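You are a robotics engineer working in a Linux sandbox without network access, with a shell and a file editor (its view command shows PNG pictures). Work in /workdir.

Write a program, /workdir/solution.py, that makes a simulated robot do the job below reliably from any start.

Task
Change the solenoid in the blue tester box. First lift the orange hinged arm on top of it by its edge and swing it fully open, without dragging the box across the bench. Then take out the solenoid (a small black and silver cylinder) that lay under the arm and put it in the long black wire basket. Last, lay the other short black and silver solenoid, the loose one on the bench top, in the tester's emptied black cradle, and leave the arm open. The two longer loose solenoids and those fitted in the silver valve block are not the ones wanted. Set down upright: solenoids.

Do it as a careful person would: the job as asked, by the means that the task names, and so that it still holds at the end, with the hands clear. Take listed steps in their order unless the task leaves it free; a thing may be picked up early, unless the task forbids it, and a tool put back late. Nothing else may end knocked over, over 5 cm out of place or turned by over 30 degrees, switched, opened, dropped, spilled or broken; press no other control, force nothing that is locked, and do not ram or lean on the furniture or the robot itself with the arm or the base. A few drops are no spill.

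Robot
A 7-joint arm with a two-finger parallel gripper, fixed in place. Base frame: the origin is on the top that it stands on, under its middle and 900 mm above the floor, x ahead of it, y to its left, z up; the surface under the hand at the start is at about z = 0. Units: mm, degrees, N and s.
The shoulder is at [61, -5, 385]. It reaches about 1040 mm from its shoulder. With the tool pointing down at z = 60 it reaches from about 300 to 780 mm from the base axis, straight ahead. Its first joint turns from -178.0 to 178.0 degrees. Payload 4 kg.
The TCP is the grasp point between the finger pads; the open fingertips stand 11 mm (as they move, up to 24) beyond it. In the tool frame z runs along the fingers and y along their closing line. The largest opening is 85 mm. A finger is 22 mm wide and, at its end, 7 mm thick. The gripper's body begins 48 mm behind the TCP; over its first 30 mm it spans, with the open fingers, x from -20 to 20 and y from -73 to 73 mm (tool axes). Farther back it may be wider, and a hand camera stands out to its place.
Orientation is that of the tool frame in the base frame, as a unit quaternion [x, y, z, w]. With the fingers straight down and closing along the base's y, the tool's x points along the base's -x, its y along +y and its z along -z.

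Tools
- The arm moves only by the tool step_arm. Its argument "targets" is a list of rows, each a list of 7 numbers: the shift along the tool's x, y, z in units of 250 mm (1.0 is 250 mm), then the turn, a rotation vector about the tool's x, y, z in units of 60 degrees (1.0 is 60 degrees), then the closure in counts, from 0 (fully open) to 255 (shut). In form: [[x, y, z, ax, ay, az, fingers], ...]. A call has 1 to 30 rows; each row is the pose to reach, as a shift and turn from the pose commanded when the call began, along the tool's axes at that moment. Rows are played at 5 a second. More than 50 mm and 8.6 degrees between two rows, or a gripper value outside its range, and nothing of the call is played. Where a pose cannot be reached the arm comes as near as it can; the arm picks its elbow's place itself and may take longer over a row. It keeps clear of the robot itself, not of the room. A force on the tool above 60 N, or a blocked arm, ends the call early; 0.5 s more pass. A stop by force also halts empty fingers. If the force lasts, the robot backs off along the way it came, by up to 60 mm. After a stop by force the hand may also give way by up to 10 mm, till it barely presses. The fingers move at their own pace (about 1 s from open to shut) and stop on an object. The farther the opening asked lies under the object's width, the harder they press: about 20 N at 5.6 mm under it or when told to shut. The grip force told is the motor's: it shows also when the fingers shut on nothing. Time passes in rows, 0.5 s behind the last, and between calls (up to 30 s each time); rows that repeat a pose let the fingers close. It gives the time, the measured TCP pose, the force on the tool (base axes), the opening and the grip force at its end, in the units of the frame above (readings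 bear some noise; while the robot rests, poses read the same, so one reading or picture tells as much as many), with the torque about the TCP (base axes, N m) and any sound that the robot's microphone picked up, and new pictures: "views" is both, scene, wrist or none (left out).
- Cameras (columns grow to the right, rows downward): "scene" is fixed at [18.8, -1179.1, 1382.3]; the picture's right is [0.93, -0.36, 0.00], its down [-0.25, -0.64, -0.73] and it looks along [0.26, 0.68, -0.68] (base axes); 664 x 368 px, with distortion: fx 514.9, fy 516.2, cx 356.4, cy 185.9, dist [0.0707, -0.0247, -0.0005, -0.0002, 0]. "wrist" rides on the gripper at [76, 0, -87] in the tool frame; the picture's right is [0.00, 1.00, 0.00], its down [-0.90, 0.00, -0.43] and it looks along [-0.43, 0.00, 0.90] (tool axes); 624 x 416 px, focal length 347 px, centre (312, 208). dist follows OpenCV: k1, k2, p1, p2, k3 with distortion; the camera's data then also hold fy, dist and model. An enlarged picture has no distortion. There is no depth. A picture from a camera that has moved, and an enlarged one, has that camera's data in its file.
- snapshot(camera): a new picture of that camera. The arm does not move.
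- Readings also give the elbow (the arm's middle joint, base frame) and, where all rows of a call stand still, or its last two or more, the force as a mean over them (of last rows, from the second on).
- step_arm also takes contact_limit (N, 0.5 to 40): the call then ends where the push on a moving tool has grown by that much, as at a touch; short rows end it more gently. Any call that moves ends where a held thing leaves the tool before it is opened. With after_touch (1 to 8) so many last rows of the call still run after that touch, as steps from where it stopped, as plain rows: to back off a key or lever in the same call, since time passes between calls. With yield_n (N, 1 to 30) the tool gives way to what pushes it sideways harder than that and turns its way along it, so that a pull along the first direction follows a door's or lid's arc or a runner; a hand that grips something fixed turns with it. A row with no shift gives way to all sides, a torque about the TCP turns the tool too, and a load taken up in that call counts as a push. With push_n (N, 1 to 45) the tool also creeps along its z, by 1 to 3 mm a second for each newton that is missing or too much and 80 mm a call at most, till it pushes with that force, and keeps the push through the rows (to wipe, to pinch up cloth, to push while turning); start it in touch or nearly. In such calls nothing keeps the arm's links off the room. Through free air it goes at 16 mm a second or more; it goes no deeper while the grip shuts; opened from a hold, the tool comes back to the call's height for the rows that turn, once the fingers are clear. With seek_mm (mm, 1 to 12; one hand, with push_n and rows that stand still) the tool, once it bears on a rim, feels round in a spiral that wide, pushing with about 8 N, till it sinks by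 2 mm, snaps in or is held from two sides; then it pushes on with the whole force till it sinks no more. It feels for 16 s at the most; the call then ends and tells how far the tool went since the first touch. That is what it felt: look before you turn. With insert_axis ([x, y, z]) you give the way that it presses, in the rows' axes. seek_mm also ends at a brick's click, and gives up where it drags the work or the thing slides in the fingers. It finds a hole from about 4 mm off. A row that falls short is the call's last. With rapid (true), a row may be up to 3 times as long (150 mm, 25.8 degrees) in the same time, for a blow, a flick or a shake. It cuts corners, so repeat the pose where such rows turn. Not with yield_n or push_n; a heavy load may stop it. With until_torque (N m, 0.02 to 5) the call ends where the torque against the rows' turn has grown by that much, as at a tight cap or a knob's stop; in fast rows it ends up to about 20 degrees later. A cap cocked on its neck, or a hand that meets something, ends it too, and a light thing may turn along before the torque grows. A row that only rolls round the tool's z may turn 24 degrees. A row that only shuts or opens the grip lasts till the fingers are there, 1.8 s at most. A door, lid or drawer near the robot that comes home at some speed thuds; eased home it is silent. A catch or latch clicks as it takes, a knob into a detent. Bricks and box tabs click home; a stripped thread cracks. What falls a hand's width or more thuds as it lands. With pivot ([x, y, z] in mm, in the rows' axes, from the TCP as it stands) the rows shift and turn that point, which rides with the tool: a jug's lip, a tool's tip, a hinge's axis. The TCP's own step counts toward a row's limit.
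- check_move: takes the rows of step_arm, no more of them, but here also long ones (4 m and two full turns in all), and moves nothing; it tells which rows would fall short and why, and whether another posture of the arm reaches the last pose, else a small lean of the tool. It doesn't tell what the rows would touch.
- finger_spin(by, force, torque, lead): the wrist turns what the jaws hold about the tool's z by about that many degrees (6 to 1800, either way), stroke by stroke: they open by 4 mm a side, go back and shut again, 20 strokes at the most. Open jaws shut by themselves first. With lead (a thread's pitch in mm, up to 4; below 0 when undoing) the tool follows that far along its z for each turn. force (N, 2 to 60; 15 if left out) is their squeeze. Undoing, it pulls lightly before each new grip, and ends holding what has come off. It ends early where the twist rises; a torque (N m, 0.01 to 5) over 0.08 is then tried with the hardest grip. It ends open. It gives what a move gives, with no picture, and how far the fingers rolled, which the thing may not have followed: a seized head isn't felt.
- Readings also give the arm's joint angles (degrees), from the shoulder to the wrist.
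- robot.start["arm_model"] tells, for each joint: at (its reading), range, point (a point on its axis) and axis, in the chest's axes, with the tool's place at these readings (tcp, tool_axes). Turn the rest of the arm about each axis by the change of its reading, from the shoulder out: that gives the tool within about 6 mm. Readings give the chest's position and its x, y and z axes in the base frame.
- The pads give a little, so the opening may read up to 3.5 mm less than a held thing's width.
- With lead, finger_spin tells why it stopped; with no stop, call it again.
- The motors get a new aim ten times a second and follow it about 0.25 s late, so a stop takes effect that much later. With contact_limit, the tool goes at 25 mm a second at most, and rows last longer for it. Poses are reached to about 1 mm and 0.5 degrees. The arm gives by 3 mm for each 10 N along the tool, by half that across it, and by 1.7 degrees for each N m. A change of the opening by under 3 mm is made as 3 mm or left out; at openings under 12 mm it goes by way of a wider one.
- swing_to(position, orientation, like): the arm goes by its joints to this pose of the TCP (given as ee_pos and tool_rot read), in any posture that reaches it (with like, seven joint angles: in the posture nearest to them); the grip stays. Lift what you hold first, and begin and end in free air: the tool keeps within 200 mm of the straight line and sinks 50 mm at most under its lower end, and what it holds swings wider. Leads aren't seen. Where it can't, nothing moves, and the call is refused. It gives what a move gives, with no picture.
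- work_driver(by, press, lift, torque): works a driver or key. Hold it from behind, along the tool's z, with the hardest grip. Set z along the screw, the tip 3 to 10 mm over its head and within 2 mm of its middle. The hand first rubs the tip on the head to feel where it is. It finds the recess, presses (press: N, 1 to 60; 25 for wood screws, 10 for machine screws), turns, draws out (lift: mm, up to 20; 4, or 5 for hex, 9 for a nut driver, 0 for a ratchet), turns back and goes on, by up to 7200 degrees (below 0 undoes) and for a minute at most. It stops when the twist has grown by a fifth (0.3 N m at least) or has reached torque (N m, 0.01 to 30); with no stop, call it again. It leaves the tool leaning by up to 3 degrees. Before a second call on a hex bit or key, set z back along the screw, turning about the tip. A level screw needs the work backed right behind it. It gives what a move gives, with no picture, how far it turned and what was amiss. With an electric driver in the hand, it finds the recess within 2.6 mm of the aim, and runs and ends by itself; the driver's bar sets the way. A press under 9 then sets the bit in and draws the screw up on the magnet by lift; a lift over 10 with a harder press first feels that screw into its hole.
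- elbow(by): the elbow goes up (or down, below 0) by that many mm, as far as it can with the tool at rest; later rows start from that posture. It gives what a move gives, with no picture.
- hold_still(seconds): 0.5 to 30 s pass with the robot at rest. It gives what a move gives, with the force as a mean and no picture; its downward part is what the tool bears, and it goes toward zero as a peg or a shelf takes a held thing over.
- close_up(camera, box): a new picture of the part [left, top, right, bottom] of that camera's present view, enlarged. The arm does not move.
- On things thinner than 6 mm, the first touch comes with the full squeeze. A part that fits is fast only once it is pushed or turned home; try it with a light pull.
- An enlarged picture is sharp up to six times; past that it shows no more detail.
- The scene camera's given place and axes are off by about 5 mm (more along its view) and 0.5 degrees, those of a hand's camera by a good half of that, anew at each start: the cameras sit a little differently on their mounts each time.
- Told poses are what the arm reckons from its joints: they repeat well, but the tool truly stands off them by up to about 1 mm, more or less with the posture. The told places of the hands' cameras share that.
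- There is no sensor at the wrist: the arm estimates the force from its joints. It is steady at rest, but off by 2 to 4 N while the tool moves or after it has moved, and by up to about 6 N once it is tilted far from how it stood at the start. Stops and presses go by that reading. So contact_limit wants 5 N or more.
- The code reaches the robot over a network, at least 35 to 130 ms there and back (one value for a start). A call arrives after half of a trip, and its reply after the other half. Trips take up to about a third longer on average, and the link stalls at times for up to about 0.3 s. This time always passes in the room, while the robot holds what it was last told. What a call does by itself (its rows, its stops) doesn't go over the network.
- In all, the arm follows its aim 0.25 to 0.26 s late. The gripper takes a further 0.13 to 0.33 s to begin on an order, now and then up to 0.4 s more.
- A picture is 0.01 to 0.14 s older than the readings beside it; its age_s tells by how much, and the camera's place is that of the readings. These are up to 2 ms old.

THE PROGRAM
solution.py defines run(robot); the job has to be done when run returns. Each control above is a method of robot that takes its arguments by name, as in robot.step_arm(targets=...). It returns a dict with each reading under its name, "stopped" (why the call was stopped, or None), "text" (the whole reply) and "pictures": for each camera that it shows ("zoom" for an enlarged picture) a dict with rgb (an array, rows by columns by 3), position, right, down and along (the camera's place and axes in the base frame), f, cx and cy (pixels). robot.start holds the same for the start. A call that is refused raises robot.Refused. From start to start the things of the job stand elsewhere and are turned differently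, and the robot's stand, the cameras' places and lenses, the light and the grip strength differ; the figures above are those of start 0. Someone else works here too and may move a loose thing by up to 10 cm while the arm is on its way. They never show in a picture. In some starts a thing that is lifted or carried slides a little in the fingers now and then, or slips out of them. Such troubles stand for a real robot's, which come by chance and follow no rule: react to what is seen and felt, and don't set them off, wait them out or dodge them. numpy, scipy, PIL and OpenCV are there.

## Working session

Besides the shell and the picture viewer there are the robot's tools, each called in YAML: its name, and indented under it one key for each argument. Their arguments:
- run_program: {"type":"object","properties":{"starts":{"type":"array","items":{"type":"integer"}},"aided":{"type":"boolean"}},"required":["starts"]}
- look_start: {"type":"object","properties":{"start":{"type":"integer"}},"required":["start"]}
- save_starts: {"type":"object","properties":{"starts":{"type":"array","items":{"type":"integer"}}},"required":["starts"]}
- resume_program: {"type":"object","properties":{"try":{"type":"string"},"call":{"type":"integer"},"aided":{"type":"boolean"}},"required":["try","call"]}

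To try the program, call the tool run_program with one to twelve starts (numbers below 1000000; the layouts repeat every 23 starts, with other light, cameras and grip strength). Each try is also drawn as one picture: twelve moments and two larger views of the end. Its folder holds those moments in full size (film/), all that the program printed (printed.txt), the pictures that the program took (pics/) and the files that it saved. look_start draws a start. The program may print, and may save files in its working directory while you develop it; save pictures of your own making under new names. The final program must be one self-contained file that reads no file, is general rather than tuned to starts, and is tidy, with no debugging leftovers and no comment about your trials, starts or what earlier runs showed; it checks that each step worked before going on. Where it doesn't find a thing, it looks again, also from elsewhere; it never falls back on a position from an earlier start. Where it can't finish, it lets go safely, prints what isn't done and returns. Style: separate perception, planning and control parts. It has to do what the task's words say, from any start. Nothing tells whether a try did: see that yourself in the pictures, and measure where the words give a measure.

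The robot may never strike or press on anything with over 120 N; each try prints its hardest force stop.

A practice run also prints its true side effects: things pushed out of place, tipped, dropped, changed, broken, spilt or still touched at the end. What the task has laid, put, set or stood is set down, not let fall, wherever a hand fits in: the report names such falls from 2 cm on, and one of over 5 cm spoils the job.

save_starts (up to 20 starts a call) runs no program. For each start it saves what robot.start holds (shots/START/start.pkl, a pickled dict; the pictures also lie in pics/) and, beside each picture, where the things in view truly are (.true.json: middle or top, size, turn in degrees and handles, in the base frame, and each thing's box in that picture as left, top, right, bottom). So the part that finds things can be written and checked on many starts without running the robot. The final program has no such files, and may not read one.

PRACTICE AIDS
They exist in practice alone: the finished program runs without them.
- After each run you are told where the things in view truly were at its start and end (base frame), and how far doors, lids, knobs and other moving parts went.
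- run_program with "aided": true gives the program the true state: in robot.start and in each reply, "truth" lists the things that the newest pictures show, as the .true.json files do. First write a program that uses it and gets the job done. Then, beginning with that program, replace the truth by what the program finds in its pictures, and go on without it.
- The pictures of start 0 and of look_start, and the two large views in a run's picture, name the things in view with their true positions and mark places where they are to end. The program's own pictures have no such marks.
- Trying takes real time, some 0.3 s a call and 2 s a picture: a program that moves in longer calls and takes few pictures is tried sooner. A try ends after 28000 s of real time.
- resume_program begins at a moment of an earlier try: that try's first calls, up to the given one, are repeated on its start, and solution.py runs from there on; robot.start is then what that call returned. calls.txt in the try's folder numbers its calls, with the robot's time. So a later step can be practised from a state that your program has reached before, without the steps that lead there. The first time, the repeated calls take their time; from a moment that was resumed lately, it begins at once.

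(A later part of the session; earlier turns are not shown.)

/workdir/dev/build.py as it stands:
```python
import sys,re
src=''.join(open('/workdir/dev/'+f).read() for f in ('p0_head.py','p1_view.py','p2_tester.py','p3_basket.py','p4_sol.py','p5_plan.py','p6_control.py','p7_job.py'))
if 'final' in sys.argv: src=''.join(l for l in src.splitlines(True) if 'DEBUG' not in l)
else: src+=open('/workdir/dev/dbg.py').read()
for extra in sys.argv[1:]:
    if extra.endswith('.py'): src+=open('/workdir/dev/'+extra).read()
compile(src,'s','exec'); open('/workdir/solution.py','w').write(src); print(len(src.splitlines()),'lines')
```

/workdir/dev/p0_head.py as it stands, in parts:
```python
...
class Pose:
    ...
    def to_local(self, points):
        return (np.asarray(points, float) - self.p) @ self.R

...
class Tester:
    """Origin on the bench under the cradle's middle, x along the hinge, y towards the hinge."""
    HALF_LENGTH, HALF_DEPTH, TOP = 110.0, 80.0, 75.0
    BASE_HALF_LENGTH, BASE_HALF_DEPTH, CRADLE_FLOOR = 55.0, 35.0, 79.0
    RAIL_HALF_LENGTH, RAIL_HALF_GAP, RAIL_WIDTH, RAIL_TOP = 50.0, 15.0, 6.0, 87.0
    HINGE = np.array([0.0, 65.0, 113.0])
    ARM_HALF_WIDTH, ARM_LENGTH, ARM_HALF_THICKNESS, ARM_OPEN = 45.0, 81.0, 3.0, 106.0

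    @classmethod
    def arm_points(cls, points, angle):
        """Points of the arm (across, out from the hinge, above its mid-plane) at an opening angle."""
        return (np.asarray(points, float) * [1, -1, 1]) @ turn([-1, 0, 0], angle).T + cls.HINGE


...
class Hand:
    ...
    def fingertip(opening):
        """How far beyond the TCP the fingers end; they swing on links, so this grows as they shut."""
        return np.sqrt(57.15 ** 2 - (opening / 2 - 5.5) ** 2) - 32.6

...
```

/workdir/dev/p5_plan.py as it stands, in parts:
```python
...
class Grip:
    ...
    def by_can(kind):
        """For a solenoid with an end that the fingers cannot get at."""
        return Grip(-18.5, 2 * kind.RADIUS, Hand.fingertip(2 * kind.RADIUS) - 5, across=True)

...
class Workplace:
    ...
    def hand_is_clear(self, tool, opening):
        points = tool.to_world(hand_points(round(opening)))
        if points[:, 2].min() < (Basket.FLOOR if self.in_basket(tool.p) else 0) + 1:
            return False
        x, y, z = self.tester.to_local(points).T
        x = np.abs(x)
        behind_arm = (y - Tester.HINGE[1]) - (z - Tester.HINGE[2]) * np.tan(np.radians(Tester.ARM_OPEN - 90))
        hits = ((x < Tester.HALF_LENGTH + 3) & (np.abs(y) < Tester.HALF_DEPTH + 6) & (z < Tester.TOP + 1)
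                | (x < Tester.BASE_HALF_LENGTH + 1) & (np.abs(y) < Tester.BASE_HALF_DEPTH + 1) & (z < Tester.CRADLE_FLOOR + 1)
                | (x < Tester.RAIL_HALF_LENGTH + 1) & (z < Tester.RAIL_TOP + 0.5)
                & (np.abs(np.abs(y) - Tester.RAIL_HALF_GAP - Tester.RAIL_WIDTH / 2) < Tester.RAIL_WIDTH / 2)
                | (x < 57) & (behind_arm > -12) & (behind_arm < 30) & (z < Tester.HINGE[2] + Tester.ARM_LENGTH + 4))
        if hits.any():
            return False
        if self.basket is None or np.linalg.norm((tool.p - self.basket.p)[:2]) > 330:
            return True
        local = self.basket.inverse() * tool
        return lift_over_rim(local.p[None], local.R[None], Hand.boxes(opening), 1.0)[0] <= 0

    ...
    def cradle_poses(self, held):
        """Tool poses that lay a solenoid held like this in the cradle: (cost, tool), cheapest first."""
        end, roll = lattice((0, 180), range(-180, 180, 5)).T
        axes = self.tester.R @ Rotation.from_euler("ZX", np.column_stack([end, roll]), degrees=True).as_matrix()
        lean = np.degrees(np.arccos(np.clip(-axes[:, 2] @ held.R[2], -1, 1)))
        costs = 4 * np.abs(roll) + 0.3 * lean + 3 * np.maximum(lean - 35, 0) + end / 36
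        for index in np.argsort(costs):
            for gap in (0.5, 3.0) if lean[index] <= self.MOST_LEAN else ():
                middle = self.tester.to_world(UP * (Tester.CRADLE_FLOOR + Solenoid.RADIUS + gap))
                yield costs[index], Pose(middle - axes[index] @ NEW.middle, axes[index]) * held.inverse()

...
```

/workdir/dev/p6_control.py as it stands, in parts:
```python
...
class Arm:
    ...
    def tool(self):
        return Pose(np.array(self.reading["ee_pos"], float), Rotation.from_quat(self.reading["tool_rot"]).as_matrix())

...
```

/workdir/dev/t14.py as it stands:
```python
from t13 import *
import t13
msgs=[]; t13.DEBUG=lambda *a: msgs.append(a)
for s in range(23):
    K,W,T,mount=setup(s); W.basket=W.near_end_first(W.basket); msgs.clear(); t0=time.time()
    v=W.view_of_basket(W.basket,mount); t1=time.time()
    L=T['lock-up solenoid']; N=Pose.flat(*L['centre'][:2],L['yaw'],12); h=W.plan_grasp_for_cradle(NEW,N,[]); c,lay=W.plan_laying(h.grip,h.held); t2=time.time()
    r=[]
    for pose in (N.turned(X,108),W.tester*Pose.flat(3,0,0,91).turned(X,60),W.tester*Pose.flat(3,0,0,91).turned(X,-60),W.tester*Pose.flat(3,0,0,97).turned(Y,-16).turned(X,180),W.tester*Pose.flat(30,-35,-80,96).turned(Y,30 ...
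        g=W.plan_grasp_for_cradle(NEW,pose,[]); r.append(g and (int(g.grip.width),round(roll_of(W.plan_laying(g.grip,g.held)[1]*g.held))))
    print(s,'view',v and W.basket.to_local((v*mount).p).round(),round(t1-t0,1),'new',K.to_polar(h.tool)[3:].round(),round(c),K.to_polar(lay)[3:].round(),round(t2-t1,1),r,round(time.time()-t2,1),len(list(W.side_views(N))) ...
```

View /workdir/m.png

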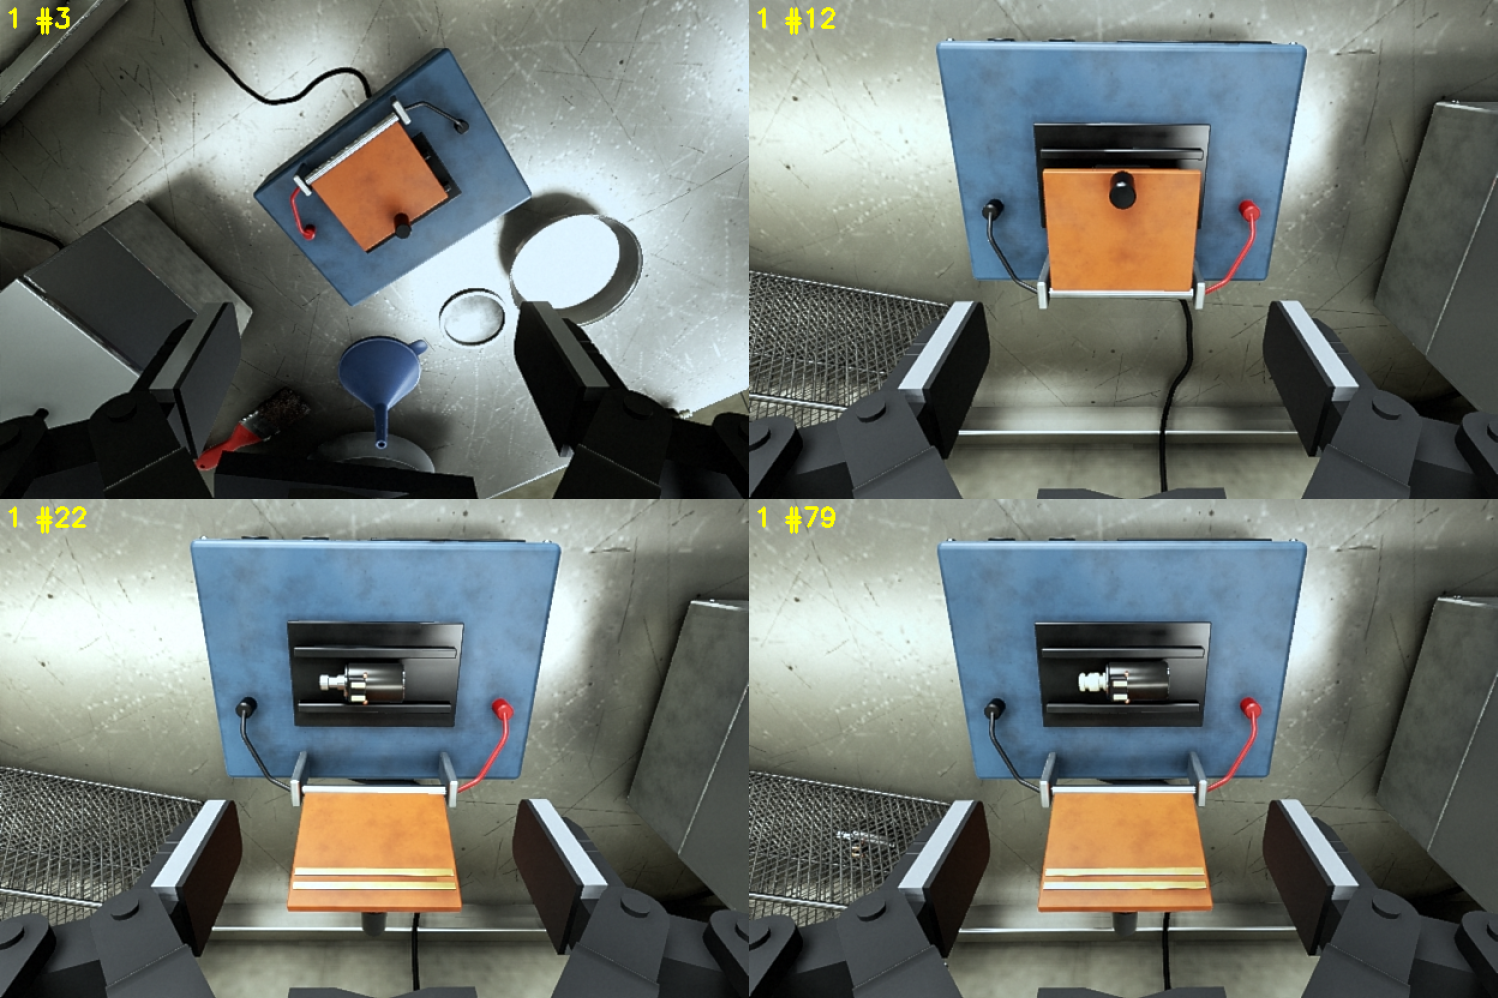

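```bash
cd /workdir/dev; python - <<'EOF'
s=open('p5_plan.py').read()
a=s.index("        x, y, z = self.tester.to_local(points).T"); b=s.index("        if self.basket is None or np.linalg.norm((tool.p")
s=s[:a]+'''        x, y, z = self.tester.to_local(points).T
        behind_arm = (y - Tester.HINGE[1]) - (z - Tester.HINGE[2]) * np.tan(np.radians(Tester.ARM_OPEN - 90))
        if ((np.abs(x) < 57) & (behind_arm > -12) & (behind_arm < 30) & (z < Tester.HINGE[2] + Tester.ARM_LENGTH + 4)).any():
            return False
        if any(((np.abs(x) > x0) & (np.abs(x) < x1) & (y > y0) & (y < y1) & (z < top)).any()
               for (x0, x1), (y0, y1), top in Tester.KEEP_OUT):
            return False
'''+s[b:]
s=s.replace("for gap in (0.5, 3.0) if","for gap in (0.5, 3.0, 6.0) if").replace("Hand.fingertip(2 * kind.RADIUS) - 5, across","Hand.fingertip(2 * kind.RADIUS) - 4, across")
open('p5_plan.py','w').write(s)
s=open('p0_head.py').read()
s=s.replace("    RAIL_HALF_LENGTH, RAIL_HALF_GAP, RAIL_WIDTH, RAIL_TOP = 50.0, 15.0, 6.0, 87.0\n","    RAIL_HALF_LENGTH = 50.0\n")
s=s.replace("ARM_OPEN = 45.0, 81.0, 3.0, 106.0\n","""ARM_OPEN = 45.0, 81.0, 3.0, 106.0
    KEEP_OUT = (((-1, 112), (-84, 83), 76), ((-1, 56), (-36, 36), 80),        # (|x|, y, top): the box, the cradle's base,
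                ((-1, 51), (-21, -15), 87.5), ((-1, 51), (15, 21), 87.5),     # its rails,
                ((44, 58), (45, 83), 122), ((78, 98), (12, 70), 105))         # the hinge's brackets, the test leads
""")
open('p0_head.py','w').write(s)
EOF
grep -n "RAIL_" p*.py; export OMP_NUM_THREADS=1 OPENBLAS_NUM_THREADS=1; python t14.py | cut -c1-230 | head -4; python build.py
```

```text
p0_head.py:123:    RAIL_HALF_LENGTH = 50.0
p5_plan.py:219:        return (abs(x) < Tester.RAIL_HALF_LENGTH - kind.length / 2 + 2 and abs(y) < 6
0 view [ -0.   0. 410.] 0.0 new [-4.  9. 23.] 8 [   3.   -9. -160.] 0.1 [(54, 60), (54, 10), (54, -15), (54, 115), (54, 0), (54, 0), (24, 0)] 0.9 2 2
1 view [ -0.   0. 410.] 0.0 new [  0.  -0. -78.] 0 [   0.   -0. -142.] 0.1 [(54, 40), (54, 0), (54, 0), (54, 105), (54, 0), (54, 0), (24, 5)] 1.0 2 2
2 view [-40.   0. 410.] 0.0 new [-5.  9. 29.] 3 [   7.   -7. -137.] 0.1 [(54, 40), (54, 0), (54, 0), (54, 105), (54, 0), (54, 0), (24, 5)] 1.0 2 2
3 view [-60.  -0. 410.] 0.0 new [  3.   4. -33.] 1 [   3.   -4. -144.] 0.1 [(54, 40), (54, 0), (54, 0), (54, 100), (54, 0), (54, 0), (24, 0)] 0.8 2 2
1880 lines
```

run_program:
  starts: [0,3,7,10]
  aided: true

```text
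start 0: the program ran to its end; ended at 299 s after 151 calls; force stops 0; side effects: none; picture: runs/015_start0/film.png
truly, at the start (base frame, mm): probe arm middle [455.0, 215.0, 115.0], turned to 0.1 degrees (shut -9.0, open 106.0); spare solenoid middle [444.0, 192.0, 94.0], turned -45.0 degrees; mesh basket top [802.0, -19.0, 5.0], turned 173.0 degrees; lock-up solenoid middle [335.0, -179.0, 16.0], turned -96.0 degrees; tester cradle top [438.0, 198.0, 79.0], turned -45.0 degrees; solenoid tester middle [438.0, 198.0, 60.0], turned -45.0 degrees; solenoid tester plug middle [617.0, 434.0, 200.0], turned -45.0 degrees; bath lid middle [205.0, 502.0, 205.0], turned -45.0 degrees; ultrasonic bath plug middle [419.0, 632.0, 270.0], turned -45.0 degrees
truly, at the end (base frame, mm): probe arm middle [494.0, 254.0, 152.0], turned to 106.0 degrees (shut -9.0, open 106.0); spare solenoid middle [771.0, -42.0, 19.0], turned -7.0 degrees; mesh basket top [802.0, -19.0, 5.0], turned 173.0 degrees; lock-up solenoid middle [440.0, 200.0, 95.0], turned 135.0 degrees; tester cradle top [438.0, 198.0, 79.0], turned -45.0 degrees; solenoid tester middle [438.0, 198.0, 60.0], turned -45.0 degrees; tester on key middle [410.0, 113.0, 35.0], slid to -0.0 (shut 0.0, open 2.0); test key middle [438.0, 84.0, 35.0], slid to -0.0 (shut 0.0, open 2.0); solenoid tester plug middle [617.0, 434.0, 200.0], turned -45.0 degrees; solenoid tester cord middle [558.0, 370.0, 38.0]; servo cover middle [269.0, 57.0, 6.0], turned -45.0 degrees; steel parts dish middle [368.0, -28.0, 21.0], turned -45.0 degrees; bath heat key middle [209.0, 365.0, 45.0], slid to -0.0 (shut 0.0, open 2.0); funnel middle [170.0, 156.0, 63.0], turned -45.0 degrees; bath lid middle [205.0, 502.0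, 205.0], turned -45.0 degrees; ultrasonic bath plug middle [419.0, 632.0, 270.0], turned -45.0 degrees
truly, parts that move: probe arm turns from -9 (shut) to 106 (open) degrees: 0.1 at the start, 0.1 to 106 on the way, 106 at the end; tester on key slides from 0 (shut) to 2 (open) mm: -0 at the start, -0 to -0 on the way, -0 at the end; test key slides from 0 (shut) to 2 (open) mm: -0 at the start, -0 to -0 on the way, -0 at the end; pliers handle turns from 0 (shut) to 24 (open) degrees: -0 at the start, -0 to -0 on the way, -0 at the end; bath heat key slides from 0 (shut) to 2 (open) mm: -0 at the start, -0 to -0 on the way, -0 at the end
Trying again: the solenoid slipped out of the fingers.
Trying again: the solenoid slipped out of the fingers.
Done: the old solenoid is in the basket, the new one in the cradle, and the orange arm is open.

start 3: the program ran to its end; ended at 164 s after 82 calls; force stops 0; side effects: none; picture: runs/015_start3/film.png
truly, at the start (base frame, mm): probe arm middle [562.0, 109.0, 115.0], turned to 0.1 degrees (shut -9.0, open 106.0); spare solenoid middle [550.0, 86.0, 94.0], turned -45.0 degrees; mesh basket top [952.0, -55.0, 5.0], turned 149.0 degrees; lock-up solenoid middle [218.0, -317.0, 16.0], turned -9.0 degrees; tester cradle top [544.0, 92.0, 79.0], turned -45.0 degrees; solenoid tester middle [544.0, 92.0, 60.0], turned -45.0 degrees; steel parts dish middle [474.0, -134.0, 21.0], turned -45.0 degrees
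truly, at the end (base frame, mm): probe arm middle [600.0, 147.0, 152.0], turned to 106.0 degrees (shut -9.0, open 106.0); spare solenoid middle [882.0, 2.0, 19.0], turned -52.0 degrees; mesh basket top [952.0, -55.0, 5.0], turned 149.0 degrees; lock-up solenoid middle [546.0, 92.0, 95.0], turned -45.0 degrees; tester cradle top [544.0, 92.0, 79.0], turned -45.0 degrees; solenoid tester middle [544.0, 92.0, 60.0], turned -45.0 degrees; tester on key middle [516.0, 7.0, 35.0], slid to -0.0 (shut 0.0, open 2.0); test key middle [544.0, -22.0, 35.0], slid to -0.0 (shut 0.0, open 2.0); solenoid tester plug middle [723.0, 328.0, 200.0], turned -45.0 degrees; solenoid tester cord middle [664.0, 264.0, 38.0]; servo cover middle [375.0, -49.0, 6.0], turned -45.0 degrees; steel parts dish middle [474.0, -134.0, 21.0], turned -45.0 degrees; bath heat key middle [315.0, 259.0, 45.0], slid to -0.0 (shut 0.0, open 2.0); funnel middle [276.0, 50.0, 63.0], turned -45.0 degrees; bath lid middle [311.0, 396.0, 205.0], turned -45.0 degrees; ultrasonic bath plug middle [525.0, 526.0, 270.0], turned -45.0 degrees
truly, parts that move: probe arm turns from -9 (shut) to 106 (open) degrees: 0.1 at the start, 0.1 to 106 on the way, 106 at the end; tester on key slides from 0 (shut) to 2 (open) mm: -0 at the start, -0 to -0 on the way, -0 at the end; test key slides from 0 (shut) to 2 (open) mm: -0 at the start, -0 to -0 on the way, -0 at the end; bath heat key slides from 0 (shut) to 2 (open) mm: -0 at the start, -0 to -0 on the way, -0 at the end
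Done: the old solenoid is in the basket, the new one in the cradle, and the orange arm is open.

start 7: the program ran to its end; ended at 272 s after 138 calls; force stops 0; side effects: lockup solenoid was dropped, not set down; lock-up solenoid was let fall 17 cm into its place; picture: runs/015_start7/film.png
truly, at the start (base frame, mm): probe arm middle [562.0, 109.0, 115.0], turned to 0.1 degrees (shut -9.0, open 106.0); spare solenoid middle [550.0, 86.0, 94.0], turned -45.0 degrees; mesh basket top [890.0, -99.0, 5.0], turned -25.0 degrees; lock-up solenoid middle [173.0, -226.0, 16.0], turned 136.0 degrees; tester cradle top [544.0, 92.0, 79.0], turned -45.0 degrees; solenoid tester middle [544.0, 92.0, 60.0], turned -45.0 degrees; tester on key middle [516.0, 7.0, 35.0], slid to -0.0 (shut 0.0, open 2.0); test key middle [544.0, -22.0, 35.0], slid to -0.0 (shut 0.0, open 2.0); solenoid tester plug middle [723.0, 328.0, 200.0], turned -45.0 degrees; servo cover middle [375.0, -49.0, 6.0], turned -45.0 degrees; steel parts dish middle [474.0, -134.0, 21.0], turned -45.0 degrees; solenoid tester cord middle [664.0, 264.0, 38.0]; funnel middle [276.0, 50.0, 63.0], turned -45.0 degrees; bath lid middle [311.0, 396.0, 205.0], turned -45.0 degrees
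truly, at the end (base frame, mm): probe arm middle [600.0, 147.0, 152.0], turned to 106.0 degrees (shut -9.0, open 106.0); spare solenoid middle [805.0, -83.0, 19.0], turned -24.0 degrees; mesh basket top [890.0, -99.0, 5.0], turned -25.0 degrees; lock-up solenoid middle [509.0, 133.0, 94.0], turned 123.0 degrees; tester cradle top [544.0, 92.0, 79.0], turned -45.0 degrees; solenoid tester middle [544.0, 92.0, 60.0], turned -45.0 degrees; solenoid tester plug middle [723.0, 328.0, 200.0], turned -45.0 degrees; tester on key middle [516.0, 7.0, 35.0], slid to -0.0 (shut 0.0, open 2.0); test key middle [544.0, -22.0, 35.0], slid to -0.0 (shut 0.0, open 2.0); solenoid tester cord middle [664.0, 264.0, 38.0]; bath lid middle [311.0, 396.0, 205.0], turned -45.0 degrees; bath heat key middle [315.0, 259.0, 45.0], slid to -0.0 (shut 0.0, open 2.0); ultrasonic bath plug middle [525.0, 526.0, 270.0], turned -45.0 degrees; bath start key middle [287.0, 287.0, 45.0], slid to -0.0 (shut 0.0, open 2.0); funnel middle [276.0, 50.0, 63.0], turned -45.0 degrees; servo cover middle [375.0, -49.0, 6.0], turned -45.0 degrees
truly, parts that move: probe arm turns from -9 (shut) to 106 (open) degrees: 0.1 at the start, 0.1 to 106 on the way, 106 at the end; tester on key slides from 0 (shut) to 2 (open) mm: -0 at the start, -0 to -0 on the way, -0 at the end; test key slides from 0 (shut) to 2 (open) mm: -0 at the start, -0 to -0 on the way, -0 at the end; bath heat key slides from 0 (shut) to 2 (open) mm: -0 at the start, -0 to -0 on the way, -0 at the end; bath start key slides from 0 (shut) to 2 (open) mm: -0 at the start, -0 to -0 on the way, -0 at the end
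Trying again: the solenoid slipped out of the fingers.
Trying again: the solenoid slipped out of the fingers.
Trying again: the solenoid slipped out of the fingers.
Stopped, because the new solenoid lies where the hand cannot take it.
Not done: lay the new solenoid in the cradle; leave the orange arm open.

start 10: the program ran to its end; ended at 203 s after 106 calls; force stops 0; side effects: none; picture: runs/015_start10/film.png
truly, at the start (base frame, mm): probe arm middle [491.0, 109.0, 115.0], turned to 0.1 degrees (shut -9.0, open 106.0); spare solenoid middle [480.0, 86.0, 94.0], turned -45.0 degrees; lock-up solenoid middle [187.0, -361.0, 16.0], turned 38.0 degrees; tester cradle top [474.0, 92.0, 79.0], turned -45.0 degrees; solenoid tester middle [474.0, 92.0, 60.0], turned -45.0 degrees; test key middle [473.0, -22.0, 35.0], slid to -0.0 (shut 0.0, open 2.0); tester on key middle [445.0, 7.0, 35.0], slid to -0.0 (shut 0.0, open 2.0); steel parts dish middle [403.0, -134.0, 21.0], turned -45.0 degrees
truly, at the end (base frame, mm): probe arm middle [529.0, 147.0, 152.0], turned to 106.0 degrees (shut -9.0, open 106.0); spare solenoid middle [783.0, -26.0, 19.0], turned -52.0 degrees; lock-up solenoid middle [475.0, 92.0, 95.0], turned -45.0 degrees; tester cradle top [474.0, 92.0, 79.0], turned -45.0 degrees; solenoid tester middle [474.0, 92.0, 60.0], turned -45.0 degrees; tester on key middle [445.0, 7.0, 35.0], slid to -0.0 (shut 0.0, open 2.0); test key middle [473.0, -22.0, 35.0], slid to -0.0 (shut 0.0, open 2.0); solenoid tester plug middle [653.0, 328.0, 200.0], turned -45.0 degrees; solenoid tester cord middle [593.0, 264.0, 38.0]; servo cover middle [304.0, -49.0, 6.0], turned -45.0 degrees; steel parts dish middle [403.0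, -134.0, 21.0], turned -45.0 degrees; bath heat key middle [245.0, 259.0, 45.0], slid to -0.0 (shut 0.0, open 2.0); funnel middle [205.0, 50.0, 63.0], turned -45.0 degrees; bath lid middle [240.0, 396.0, 205.0], turned -45.0 degrees; ultrasonic bath plug middle [455.0, 526.0, 270.0], turned -45.0 degrees
truly, parts that move: probe arm turns from -9 (shut) to 106 (open) degrees: 0.1 at the start, 0.1 to 106 on the way, 106 at the end; test key slides from 0 (shut) to 2 (open) mm: -0 at the start, -0 to -0 on the way, -0 at the end; tester on key slides from 0 (shut) to 2 (open) mm: -0 at the start, -0 to -0 on the way, -0 at the end; bath heat key slides from 0 (shut) to 2 (open) mm: -0 at the start, -0 to -0 on the way, -0 at the end
Trying again: the solenoid slipped out of the fingers.
Trying again: the new solenoid is no longer where it was.
Done: the old solenoid is in the basket, the new one in the cradle, and the orange arm is open.
```

```bash
cd /workdir/runs; cat 015_start7/debug.txt | grep -v "^  #" | cut -c1-150
```

```text
   truth spare [550.0 86.0 94.0] -45.0 tilt 0 [79.0 110.0]
   truth lock- [173.0 -226.0 16.0] 136.0 tilt 0 [0.0 31.0]
tester [543.3 91.3] -45.1 [-2.1 3.1 -6.6 0.2 0.1 -0.0] 0.07
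refit [0.0 0.0] -0.30 0.35
arm 3.00 0.95
arm beside 2.00 0.87
refit [-0.2 0.2] 0.00 0.74
arm 107.0 0.88
basket fit [875.6 -125.8 0.0] 154.8 0.35 1.01
basket fit [887.5 -100.0 0.0] 154.8 1.29 1.25
fit wrist old 35 [551.4 83.0 93.0] -45.8 -2.55 -0.43 50.9
kinds 42.5 51.2
set-down 51.3 [-80.0 -21.2 -2.3 -6.4 -4.7] 0.73 3.76
confirm [551.3 83.8 93.6] -44.9 -0.22 -0.02 53.0
  joint [550.6 83.2 95.6] -44.6 0.02 0.19 49.8
grip 51.1 40.2
   truth spare [541.0 97.0 94.0] -44.0 tilt 0 [79.0 110.0]
stop stopped in row 6: the held thing left the tool; the commande [548.8 86.7 158.9] [0.2 -0.6 -2.7]
SETBACK the solenoid slipped out of the fingers
fit wrist old 35 [541.5 94.9 91.8] -44.4 -0.88 -0.24 50.9
kinds 38.8 51.1
set-down 51.3 [-80.0 -21.2 -2.3 -6.4 -4.7] 0.73 3.76
confirm [541.4 94.8 92.9] -44.6 -0.73 0.02 53.8
  joint [541.0 94.6 93.8] -44.4 0.16 0.15 53.3
grip 50.7 37.1
   truth spare [539.0 97.0 144.0] -44.0 tilt 0 [129.0 160.0]
   truth spare [788.0 -76.0 175.0] -28.0 tilt 5 [157.0 193.0]
rim -0.50 0.76 0.00 0.62
in hand [-0.8 1.6 -2.5] [-0.3 -2.0 -1.3] 46.8 rolled 2.35 47.0
set-down 51.3 [-100.1 -13.9 -0.9 -1.8 -1.5] 0.00 1.69
   truth spare [773.0 -61.0 175.0] -26.0 tilt 3 [158.0 191.0]
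rim 0.00 0.74 0.50 0.50
in hand [0.5 1.7 -2.7] [0.9 -0.7 -1.4] 42.9 rolled 1.80 43.1
set-down 51.3 [-81.2 -21.6 1.6 -5.9 -5.2] 0.00 2.70
   truth spare [787.0 -76.0 175.0] -24.0 tilt 5 [157.0 193.0]
rim 0.50 0.71 0.00 0.63
in hand [0.2 -1.3 2.2] [-1.1 0.6 0.9] 45.0 rolled 1.78 45.9
   truth spare [806.0 -84.0 82.0] -23.0 tilt 5 [64.0 100.0]
   truth spare [806.0 -83.0 26.0] -24.0 tilt 5 [9.0 44.0]
basket short 0.34 0.00 [0.0 -0.4 -0.7]
   truth spare [805.0 -83.0 19.0] -24.0 tilt 0 [4.0 35.0]
fit wrist old 35 [804.2 -85.2 17.2] -23.8 1.29 0.45 47.9
fit scene new 24 [162.8 -233.9 14.2] 137.4 -4.03 -0.01 48.5
kinds 42.1 48.6
fit wrist new 35 [169.4 -223.2 12.8] 136.2 -0.84 -0.19 48.7
kinds 38.8 49.1
grasp 13.9 54.5 [11.8 9.3 -55.0]
confirm [169.3 -225.6 14.9] 135.6 0.23 -0.68 54.2
  joint [169.8 -223.8 13.0] 136.6 -1.46 -0.48 42.5
grip 54.0 39.4
   truth lock- [171.0 -226.0 66.0] 136.0 tilt 0 [51.0 82.0]
   truth lock- [214.0 -337.0 14.0] -47.0 tilt 60 [-4.0 32.0]
stop stopped in row 5: the held thing left the tool; the commande [168.7 -229.4 223.0] [0.1 -1.4 -1.7]
SETBACK the solenoid slipped out of the fingers
fit wrist new 35 [137.9 -172.0 19.2] -25.3 0.32 -177.6 8.57
fit wrist new 50 [197.0 -323.6 19.1] 132.8 -1.43 180.0 22.6
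fit wrist new 50 [131.4 -132.4 17.6] 9.20 10.4 -134.6 15.6
fit wrist new 50 [131.5 -132.5 17.3] 13.8 15.8 -132.5 15.0
fit wrist new 50 [197.3 -324.8 12.4] 132.9 4.63 60.0 25.1
fit wrist new 50 [197.1 -324.5 12.6] 133.0 7.02 19.9 25.5
fit wrist new 50 [133.9 -59.7 19.2] -0.29 19.4 -151.1 18.5
fit wrist new 50 [196.4 -324.1 12.5] 132.1 5.33 18.8 24.3
fit wrist new 50 [134.4 -121.8 19.8] 5.57 9.79 -173.6 14.8
fit wrist new 50 [211.8 -341.4 12.5] -47.8 1.88 -60.1 55.5
kinds 43.5 55.9
fit wrist new 35 [212.4 -341.0 12.7] -48.0 1.69 -59.1 55.2
kinds 39.8 55.4
sides 2 [212.5 -341.3 14.5] -47.8 -0.52 -59.8 53.3
grasp 36.5 54.5 [-20.0 -0.8 90.7]
confirm [212.9 -339.5 14.6] -48.4 0.14 -60.0 50.8
  joint [212.5 -341.2 14.3] -47.8 -1.73 -60.5 44.8
grip 54.0 37.3
   truth lock- [214.0 -338.0 64.0] -48.0 tilt 60 [46.0 82.0]
   truth lock- [537.0 30.0 224.0] -46.0 tilt 12 [205.0 243.0]
   truth lock- [546.0 94.0 181.0] -45.0 tilt 6 [164.0 198.0]
refit [-43.1 3.4] -4.50 0.14
   truth lock- [542.0 90.0 221.0] -172.0 tilt 49 [198.0 243.0]
   truth lock- [541.0 89.0 232.0] 135.0 tilt 41 [212.0 252.0]
refit [-0.2 0.6] 0.00 0.73
arm 106.0 0.43
   truth lock- [509.0 133.0 94.0] 127.0 tilt 30 [75.0 113.0]
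stop stopped in row 8: the held thing left the tool; the commande [553.5 93.5 291.0] [-1.0 -2.5 -2.6]
SETBACK the solenoid slipped out of the fingers
fit wrist new 35 [528.6 101.8 92.7] 133.8 -1.06 115.1 26.9
kinds 28.3 26.9
fit wrist new 50 [524.7 102.7 96.4] 137.0 -7.72 131.8 23.4
fit wrist new 50 [504.7 136.5 88.3] 123.7 -1.41 30.9 50.9
kinds 44.5 51.3
fit wrist new 35 [504.6 134.7 92.2] 123.0 -0.40 30.0 55.3
kinds 45.6 56.1
sides 2 [505.0 134.2 93.4] 122.9 -0.06 30.4 50.8
grasp inf None None
```

```bash
cd /workdir/runs; cat 015_start0/debug.txt | grep -v "^  #" | cut -c1-150; echo; grep -v "^  #" 015_start10/debug.txt | tail -42
```

```text
   truth spare [444.0 192.0 94.0] -45.0 tilt 0 [79.0 110.0]
   truth lock- [335.0 -179.0 16.0] -96.0 tilt 0 [0.0 31.0]
tester [439.0 198.6] -44.8 [-0.5 2.7 -6.4 0.2 0.3 0.0] 0.14
refit [-0.2 0.2] -0.30 0.33
arm 3.00 0.95
arm beside 2.00 0.89
refit [0.0 0.4] -0.30 0.72
arm 109.0 0.83
basket fit [802.9 -19.5 0.0] -6.80 1.16 0.84
fit wrist old 35 [447.1 190.6 92.4] -46.1 -2.71 -0.42 48.6
kinds 38.1 48.7
set-down 51.3 [-28.2 -26.2 -0.2 -0.0 -7.4] 0.74 1.35
confirm [446.6 191.1 94.2] -44.9 -0.36 -0.25 57.8
  joint [446.2 190.7 95.4] -45.0 -0.10 -0.02 51.5
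grip 51.2 18.0
   truth spare [444.0 192.0 145.0] -45.0 tilt 0 [129.0 161.0]
   truth spare [753.0 -41.0 174.0] -7.00 tilt 3 [157.0 190.0]
rim 0.00 0.65 -1.50 0.68
in hand [-0.1 1.1 -2.7] [-1.2 3.1 -1.0] 41.0 rolled 3.74 41.6
   truth spare [751.0 -40.0 174.0] -7.00 tilt 3 [157.0 190.0]
   truth spare [771.0 -43.0 80.0] -7.00 tilt 3 [63.0 96.0]
   truth spare [771.0 -43.0 20.0] -7.00 tilt 2 [3.0 36.0]
basket short 2.68 0.74 [-0.5 -1.0 1.1]
fit wrist old 35 [773.9 -43.0 17.1] -7.15 -0.19 0.27 42.8
fit scene new 24 [278.8 782.3 20.3] 82.4 -12.9 -160.0 18.4
fit scene new 24 [332.3 -159.5 12.2] -96.4 -0.49 -0.18 57.4
kinds 53.1 57.5
fit wrist new 35 [335.3 -182.2 12.6] -96.4 -1.08 0.21 58.6
kinds 49.7 58.6
grasp 11.1 54.5 [-4.7 8.9 21.9]
confirm [334.9 -181.3 14.0] -96.8 0.22 -0.43 52.4
  joint [335.6 -181.7 15.0] -96.6 -0.16 -0.24 52.5
grip 54.0 17.7
   truth lock- [334.0 -179.0 66.0] -96.0 tilt 0 [51.0 82.0]
   truth lock- [452.0 126.0 234.0] 156.0 tilt 6 [216.0 253.0]
   truth lock- [440.0 200.0 180.0] 136.0 tilt 1 [164.0 196.0]
refit [0.0 0.4] -0.30 0.80
in hand [-0.3 -3.2 -3.0] [-6.6 0.2 0.5] 43.4 rolled 6.89 44.3
   truth lock- [440.0 190.0 93.0] 140.0 tilt 60 [75.0 111.0]
stop stopped in row 3: the held thing left the tool; the commande [436.6 195.8 160.5] [1.0 -0.6 -0.4]
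SETBACK the solenoid slipped out of the fingers
fit wrist new 35 [440.6 194.3 92.3] 139.8 1.43 -59.9 45.6
kinds 34.9 47.7
sides 2 [440.1 194.5 93.6] 140.3 -1.20 -59.0 45.5
grasp 17.7 54.5 [15.2 -19.9 34.6]
confirm [439.1 193.0 94.4] 139.9 0.40 -60.1 55.1
  joint [440.2 194.3 93.8] 140.1 0.53 -59.0 41.5
grip 54.0 18.1
stop stopped in row 5: the held thing left the tool; the commande [438.5 187.8 151.7] [0.1 -0.5 -0.7]
SETBACK the solenoid slipped out of the fingers
fit wrist new 35 [440.5 193.1 97.6] 139.3 -2.15 -141.1 45.9
kinds 32.0 46.1
sides 2 [441.3 194.3 93.4] 139.1 -1.43 -59.6 45.3
grasp 17.9 54.5 [14.9 -20.1 33.2]
confirm [439.9 193.1 93.9] 137.8 -3.49 -60.6 48.6
  joint [441.4 194.1 93.6] 138.5 -0.43 -59.7 41.0
   truth lock- [442.0 189.0 93.0] 138.0 tilt 60 [75.0 111.0]
grip 54.0 17.8
   truth lock- [441.0 189.0 140.0] 139.0 tilt 61 [122.0 158.0]
   truth lock- [440.0 203.0 236.0] 10.0 tilt 30 [207.0 264.0]
   truth lock- [443.0 203.0 182.0] -44.0 tilt 1 [166.0 198.0]
   truth lock- [444.0 204.0 183.0] -45.0 tilt 1 [167.0 199.0]
refit [-0.4 -0.9] -0.30 0.68
in hand [-0.4 2.4 1.7] [2.2 1.7 2.2] 40.0 rolled 1.56 42.0
   truth lock- [442.0 201.0 144.0] -46.0 tilt 3 [127.0 160.0]
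   truth lock- [443.0 201.0 115.0] -46.0 tilt 3 [98.0 131.0]
   truth lock- [442.0 201.0 99.0] -46.0 tilt 3 [83.0 116.0]
stop stopped in row 6: the force on the tool changed by as much a [430.5 190.7 110.8] [-1.3 -0.8 0.3]
cradle short 6.69 0.00 [-1.3 -0.8 0.3]
   truth lock- [434.0 196.0 94.0] -46.0 tilt 30 [75.0 113.0]
fit wrist new 35 [437.7 196.0 92.3] -46.0 -1.01 30.1 49.8
kinds 38.7 50.3
sides 2 [437.5 195.6 93.8] -46.2 -0.30 30.1 48.7
grasp 14.0 54.5 [1.2 -4.9 17.0]
confirm [437.3 195.5 93.3] -46.0 0.41 30.3 53.6
  joint [437.5 195.7 93.8] -46.1 0.38 30.1 49.4
grip 54.0 18.0
   truth lock- [434.0 197.0 144.0] -46.0 tilt 30 [124.0 163.0]
   truth lock- [439.0 202.0 230.0] -169.0 tilt 22 [205.0 255.0]
   truth lock- [440.0 201.0 181.0] 135.0 tilt 1 [165.0 197.0]
   truth lock- [442.0 200.0 181.0] 135.0 tilt 1 [165.0 197.0]
refit [-0.4 -0.4] 0.00 0.72
in hand [-0.3 -1.9 -0.7] [0.7 0.7 -0.5] 42.7 rolled 1.20 42.9
   truth lock- [442.0 201.0 142.0] 135.0 tilt 1 [126.0 157.0]
   truth lock- [441.0 201.0 113.0] 135.0 tilt 1 [97.0 129.0]
   truth lock- [440.0 201.0 95.0] 135.0 tilt 1 [79.0 110.0]
stop stopped in row 6: the force on the tool changed by as much a [433.2 193.8 108.4] [0.4 -1.0 1.2]
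cradle short 4.27 -0.00 [0.4 -1.0 1.2]
fit wrist new 35 [438.5 203.3 91.9] 135.2 -1.70 0.14 48.0
kinds 37.3 48.3
refit [-0.2 0.2] -0.30 0.69
arm 109.0 0.85

   truth spare [783.0 -26.0 81.0] -52.0 tilt 1 [65.0 97.0]
   truth spare [783.0 -26.0 21.0] -52.0 tilt 1 [5.0 37.0]
basket short 0.73 1.84 [-0.5 1.9 -1.4]
   truth spare [783.0 -26.0 19.0] -52.0 tilt 0 [4.0 35.0]
fit wrist old 35 [783.7 -30.2 17.0] -52.2 -0.05 0.39 47.6
fit scene new 24 [180.6 -350.0 12.4] 38.0 -0.89 0.58 55.5
kinds 48.5 55.6
fit wrist new 35 [189.3 -359.1 12.3] 37.6 -0.45 0.59 58.8
kinds 48.0 59.1
grasp 0.31 54.5 [0.4 0.1 18.6]
   truth lock- [233.0 -319.0 16.0] 38.0 tilt 0 [0.0 31.0]
   truth lock- [247.0 -306.0 16.0] 38.0 tilt 0 [0.0 31.0]
confirm [193.6 -356.4 9.9] 39.5 -7.18 -2.25 8.81
SETBACK the new solenoid is no longer where it was
fit wrist new 35 [219.7 -330.9 19.7] -138.0 1.47 171.9 16.9
fit wrist new 50 [224.6 -326.1 19.7] -142.8 15.7 155.6 20.9
fit wrist new 50 [230.1 -320.6 19.6] -141.8 -0.61 -171.2 26.1
kinds 27.9 26.9
fit wrist new 50 [230.5 -320.3 19.3] -140.9 -1.35 -177.4 25.8
fit wrist new 50 [249.5 -303.8 12.2] 37.5 -0.16 -0.22 58.2
kinds 51.2 58.3
fit wrist new 35 [249.1 -305.0 12.5] 37.3 -1.09 0.41 62.8
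kinds 50.0 63.2
grasp 2.91 54.5 [0.5 5.1 6.5]
confirm [249.4 -305.2 14.3] 38.6 0.88 0.08 58.8
  joint [249.4 -305.1 14.3] 37.4 -0.92 0.52 57.1
grip 54.0 34.6
   truth lock- [246.0 -306.0 65.0] 37.0 tilt 1 [49.0 80.0]
   truth lock- [475.0 92.0 230.0] -44.0 tilt 1 [214.0 246.0]
   truth lock- [475.0 91.0 180.0] -45.0 tilt 1 [164.0 196.0]
refit [-0.4 0.9] 0.00 0.71
in hand [1.1 2.3 -3.4] [-1.4 -1.0 -1.1] 44.6 rolled 1.90 49.5
   truth lock- [475.0 93.0 141.0] -45.0 tilt 2 [124.0 157.0]
   truth lock- [476.0 92.0 140.0] -44.0 tilt 1 [124.0 156.0]
   truth lock- [474.0 92.0 112.0] -45.0 tilt 1 [96.0 128.0]
   truth lock- [475.0 92.0 95.0] -45.0 tilt 1 [79.0 111.0]
stop stopped in row 6: the force on the tool changed by as much a [473.5 90.3 111.3] [1.1 -1.0 -1.0]
cradle short 5.62 0.00 [1.1 -1.0 -1.0]
fit wrist new 35 [477.4 89.3 93.0] -45.1 -1.03 0.36 57.7
kinds 47.4 58.3
refit [-0.4 0.4] -0.30 0.68
arm 109.0 0.88
```

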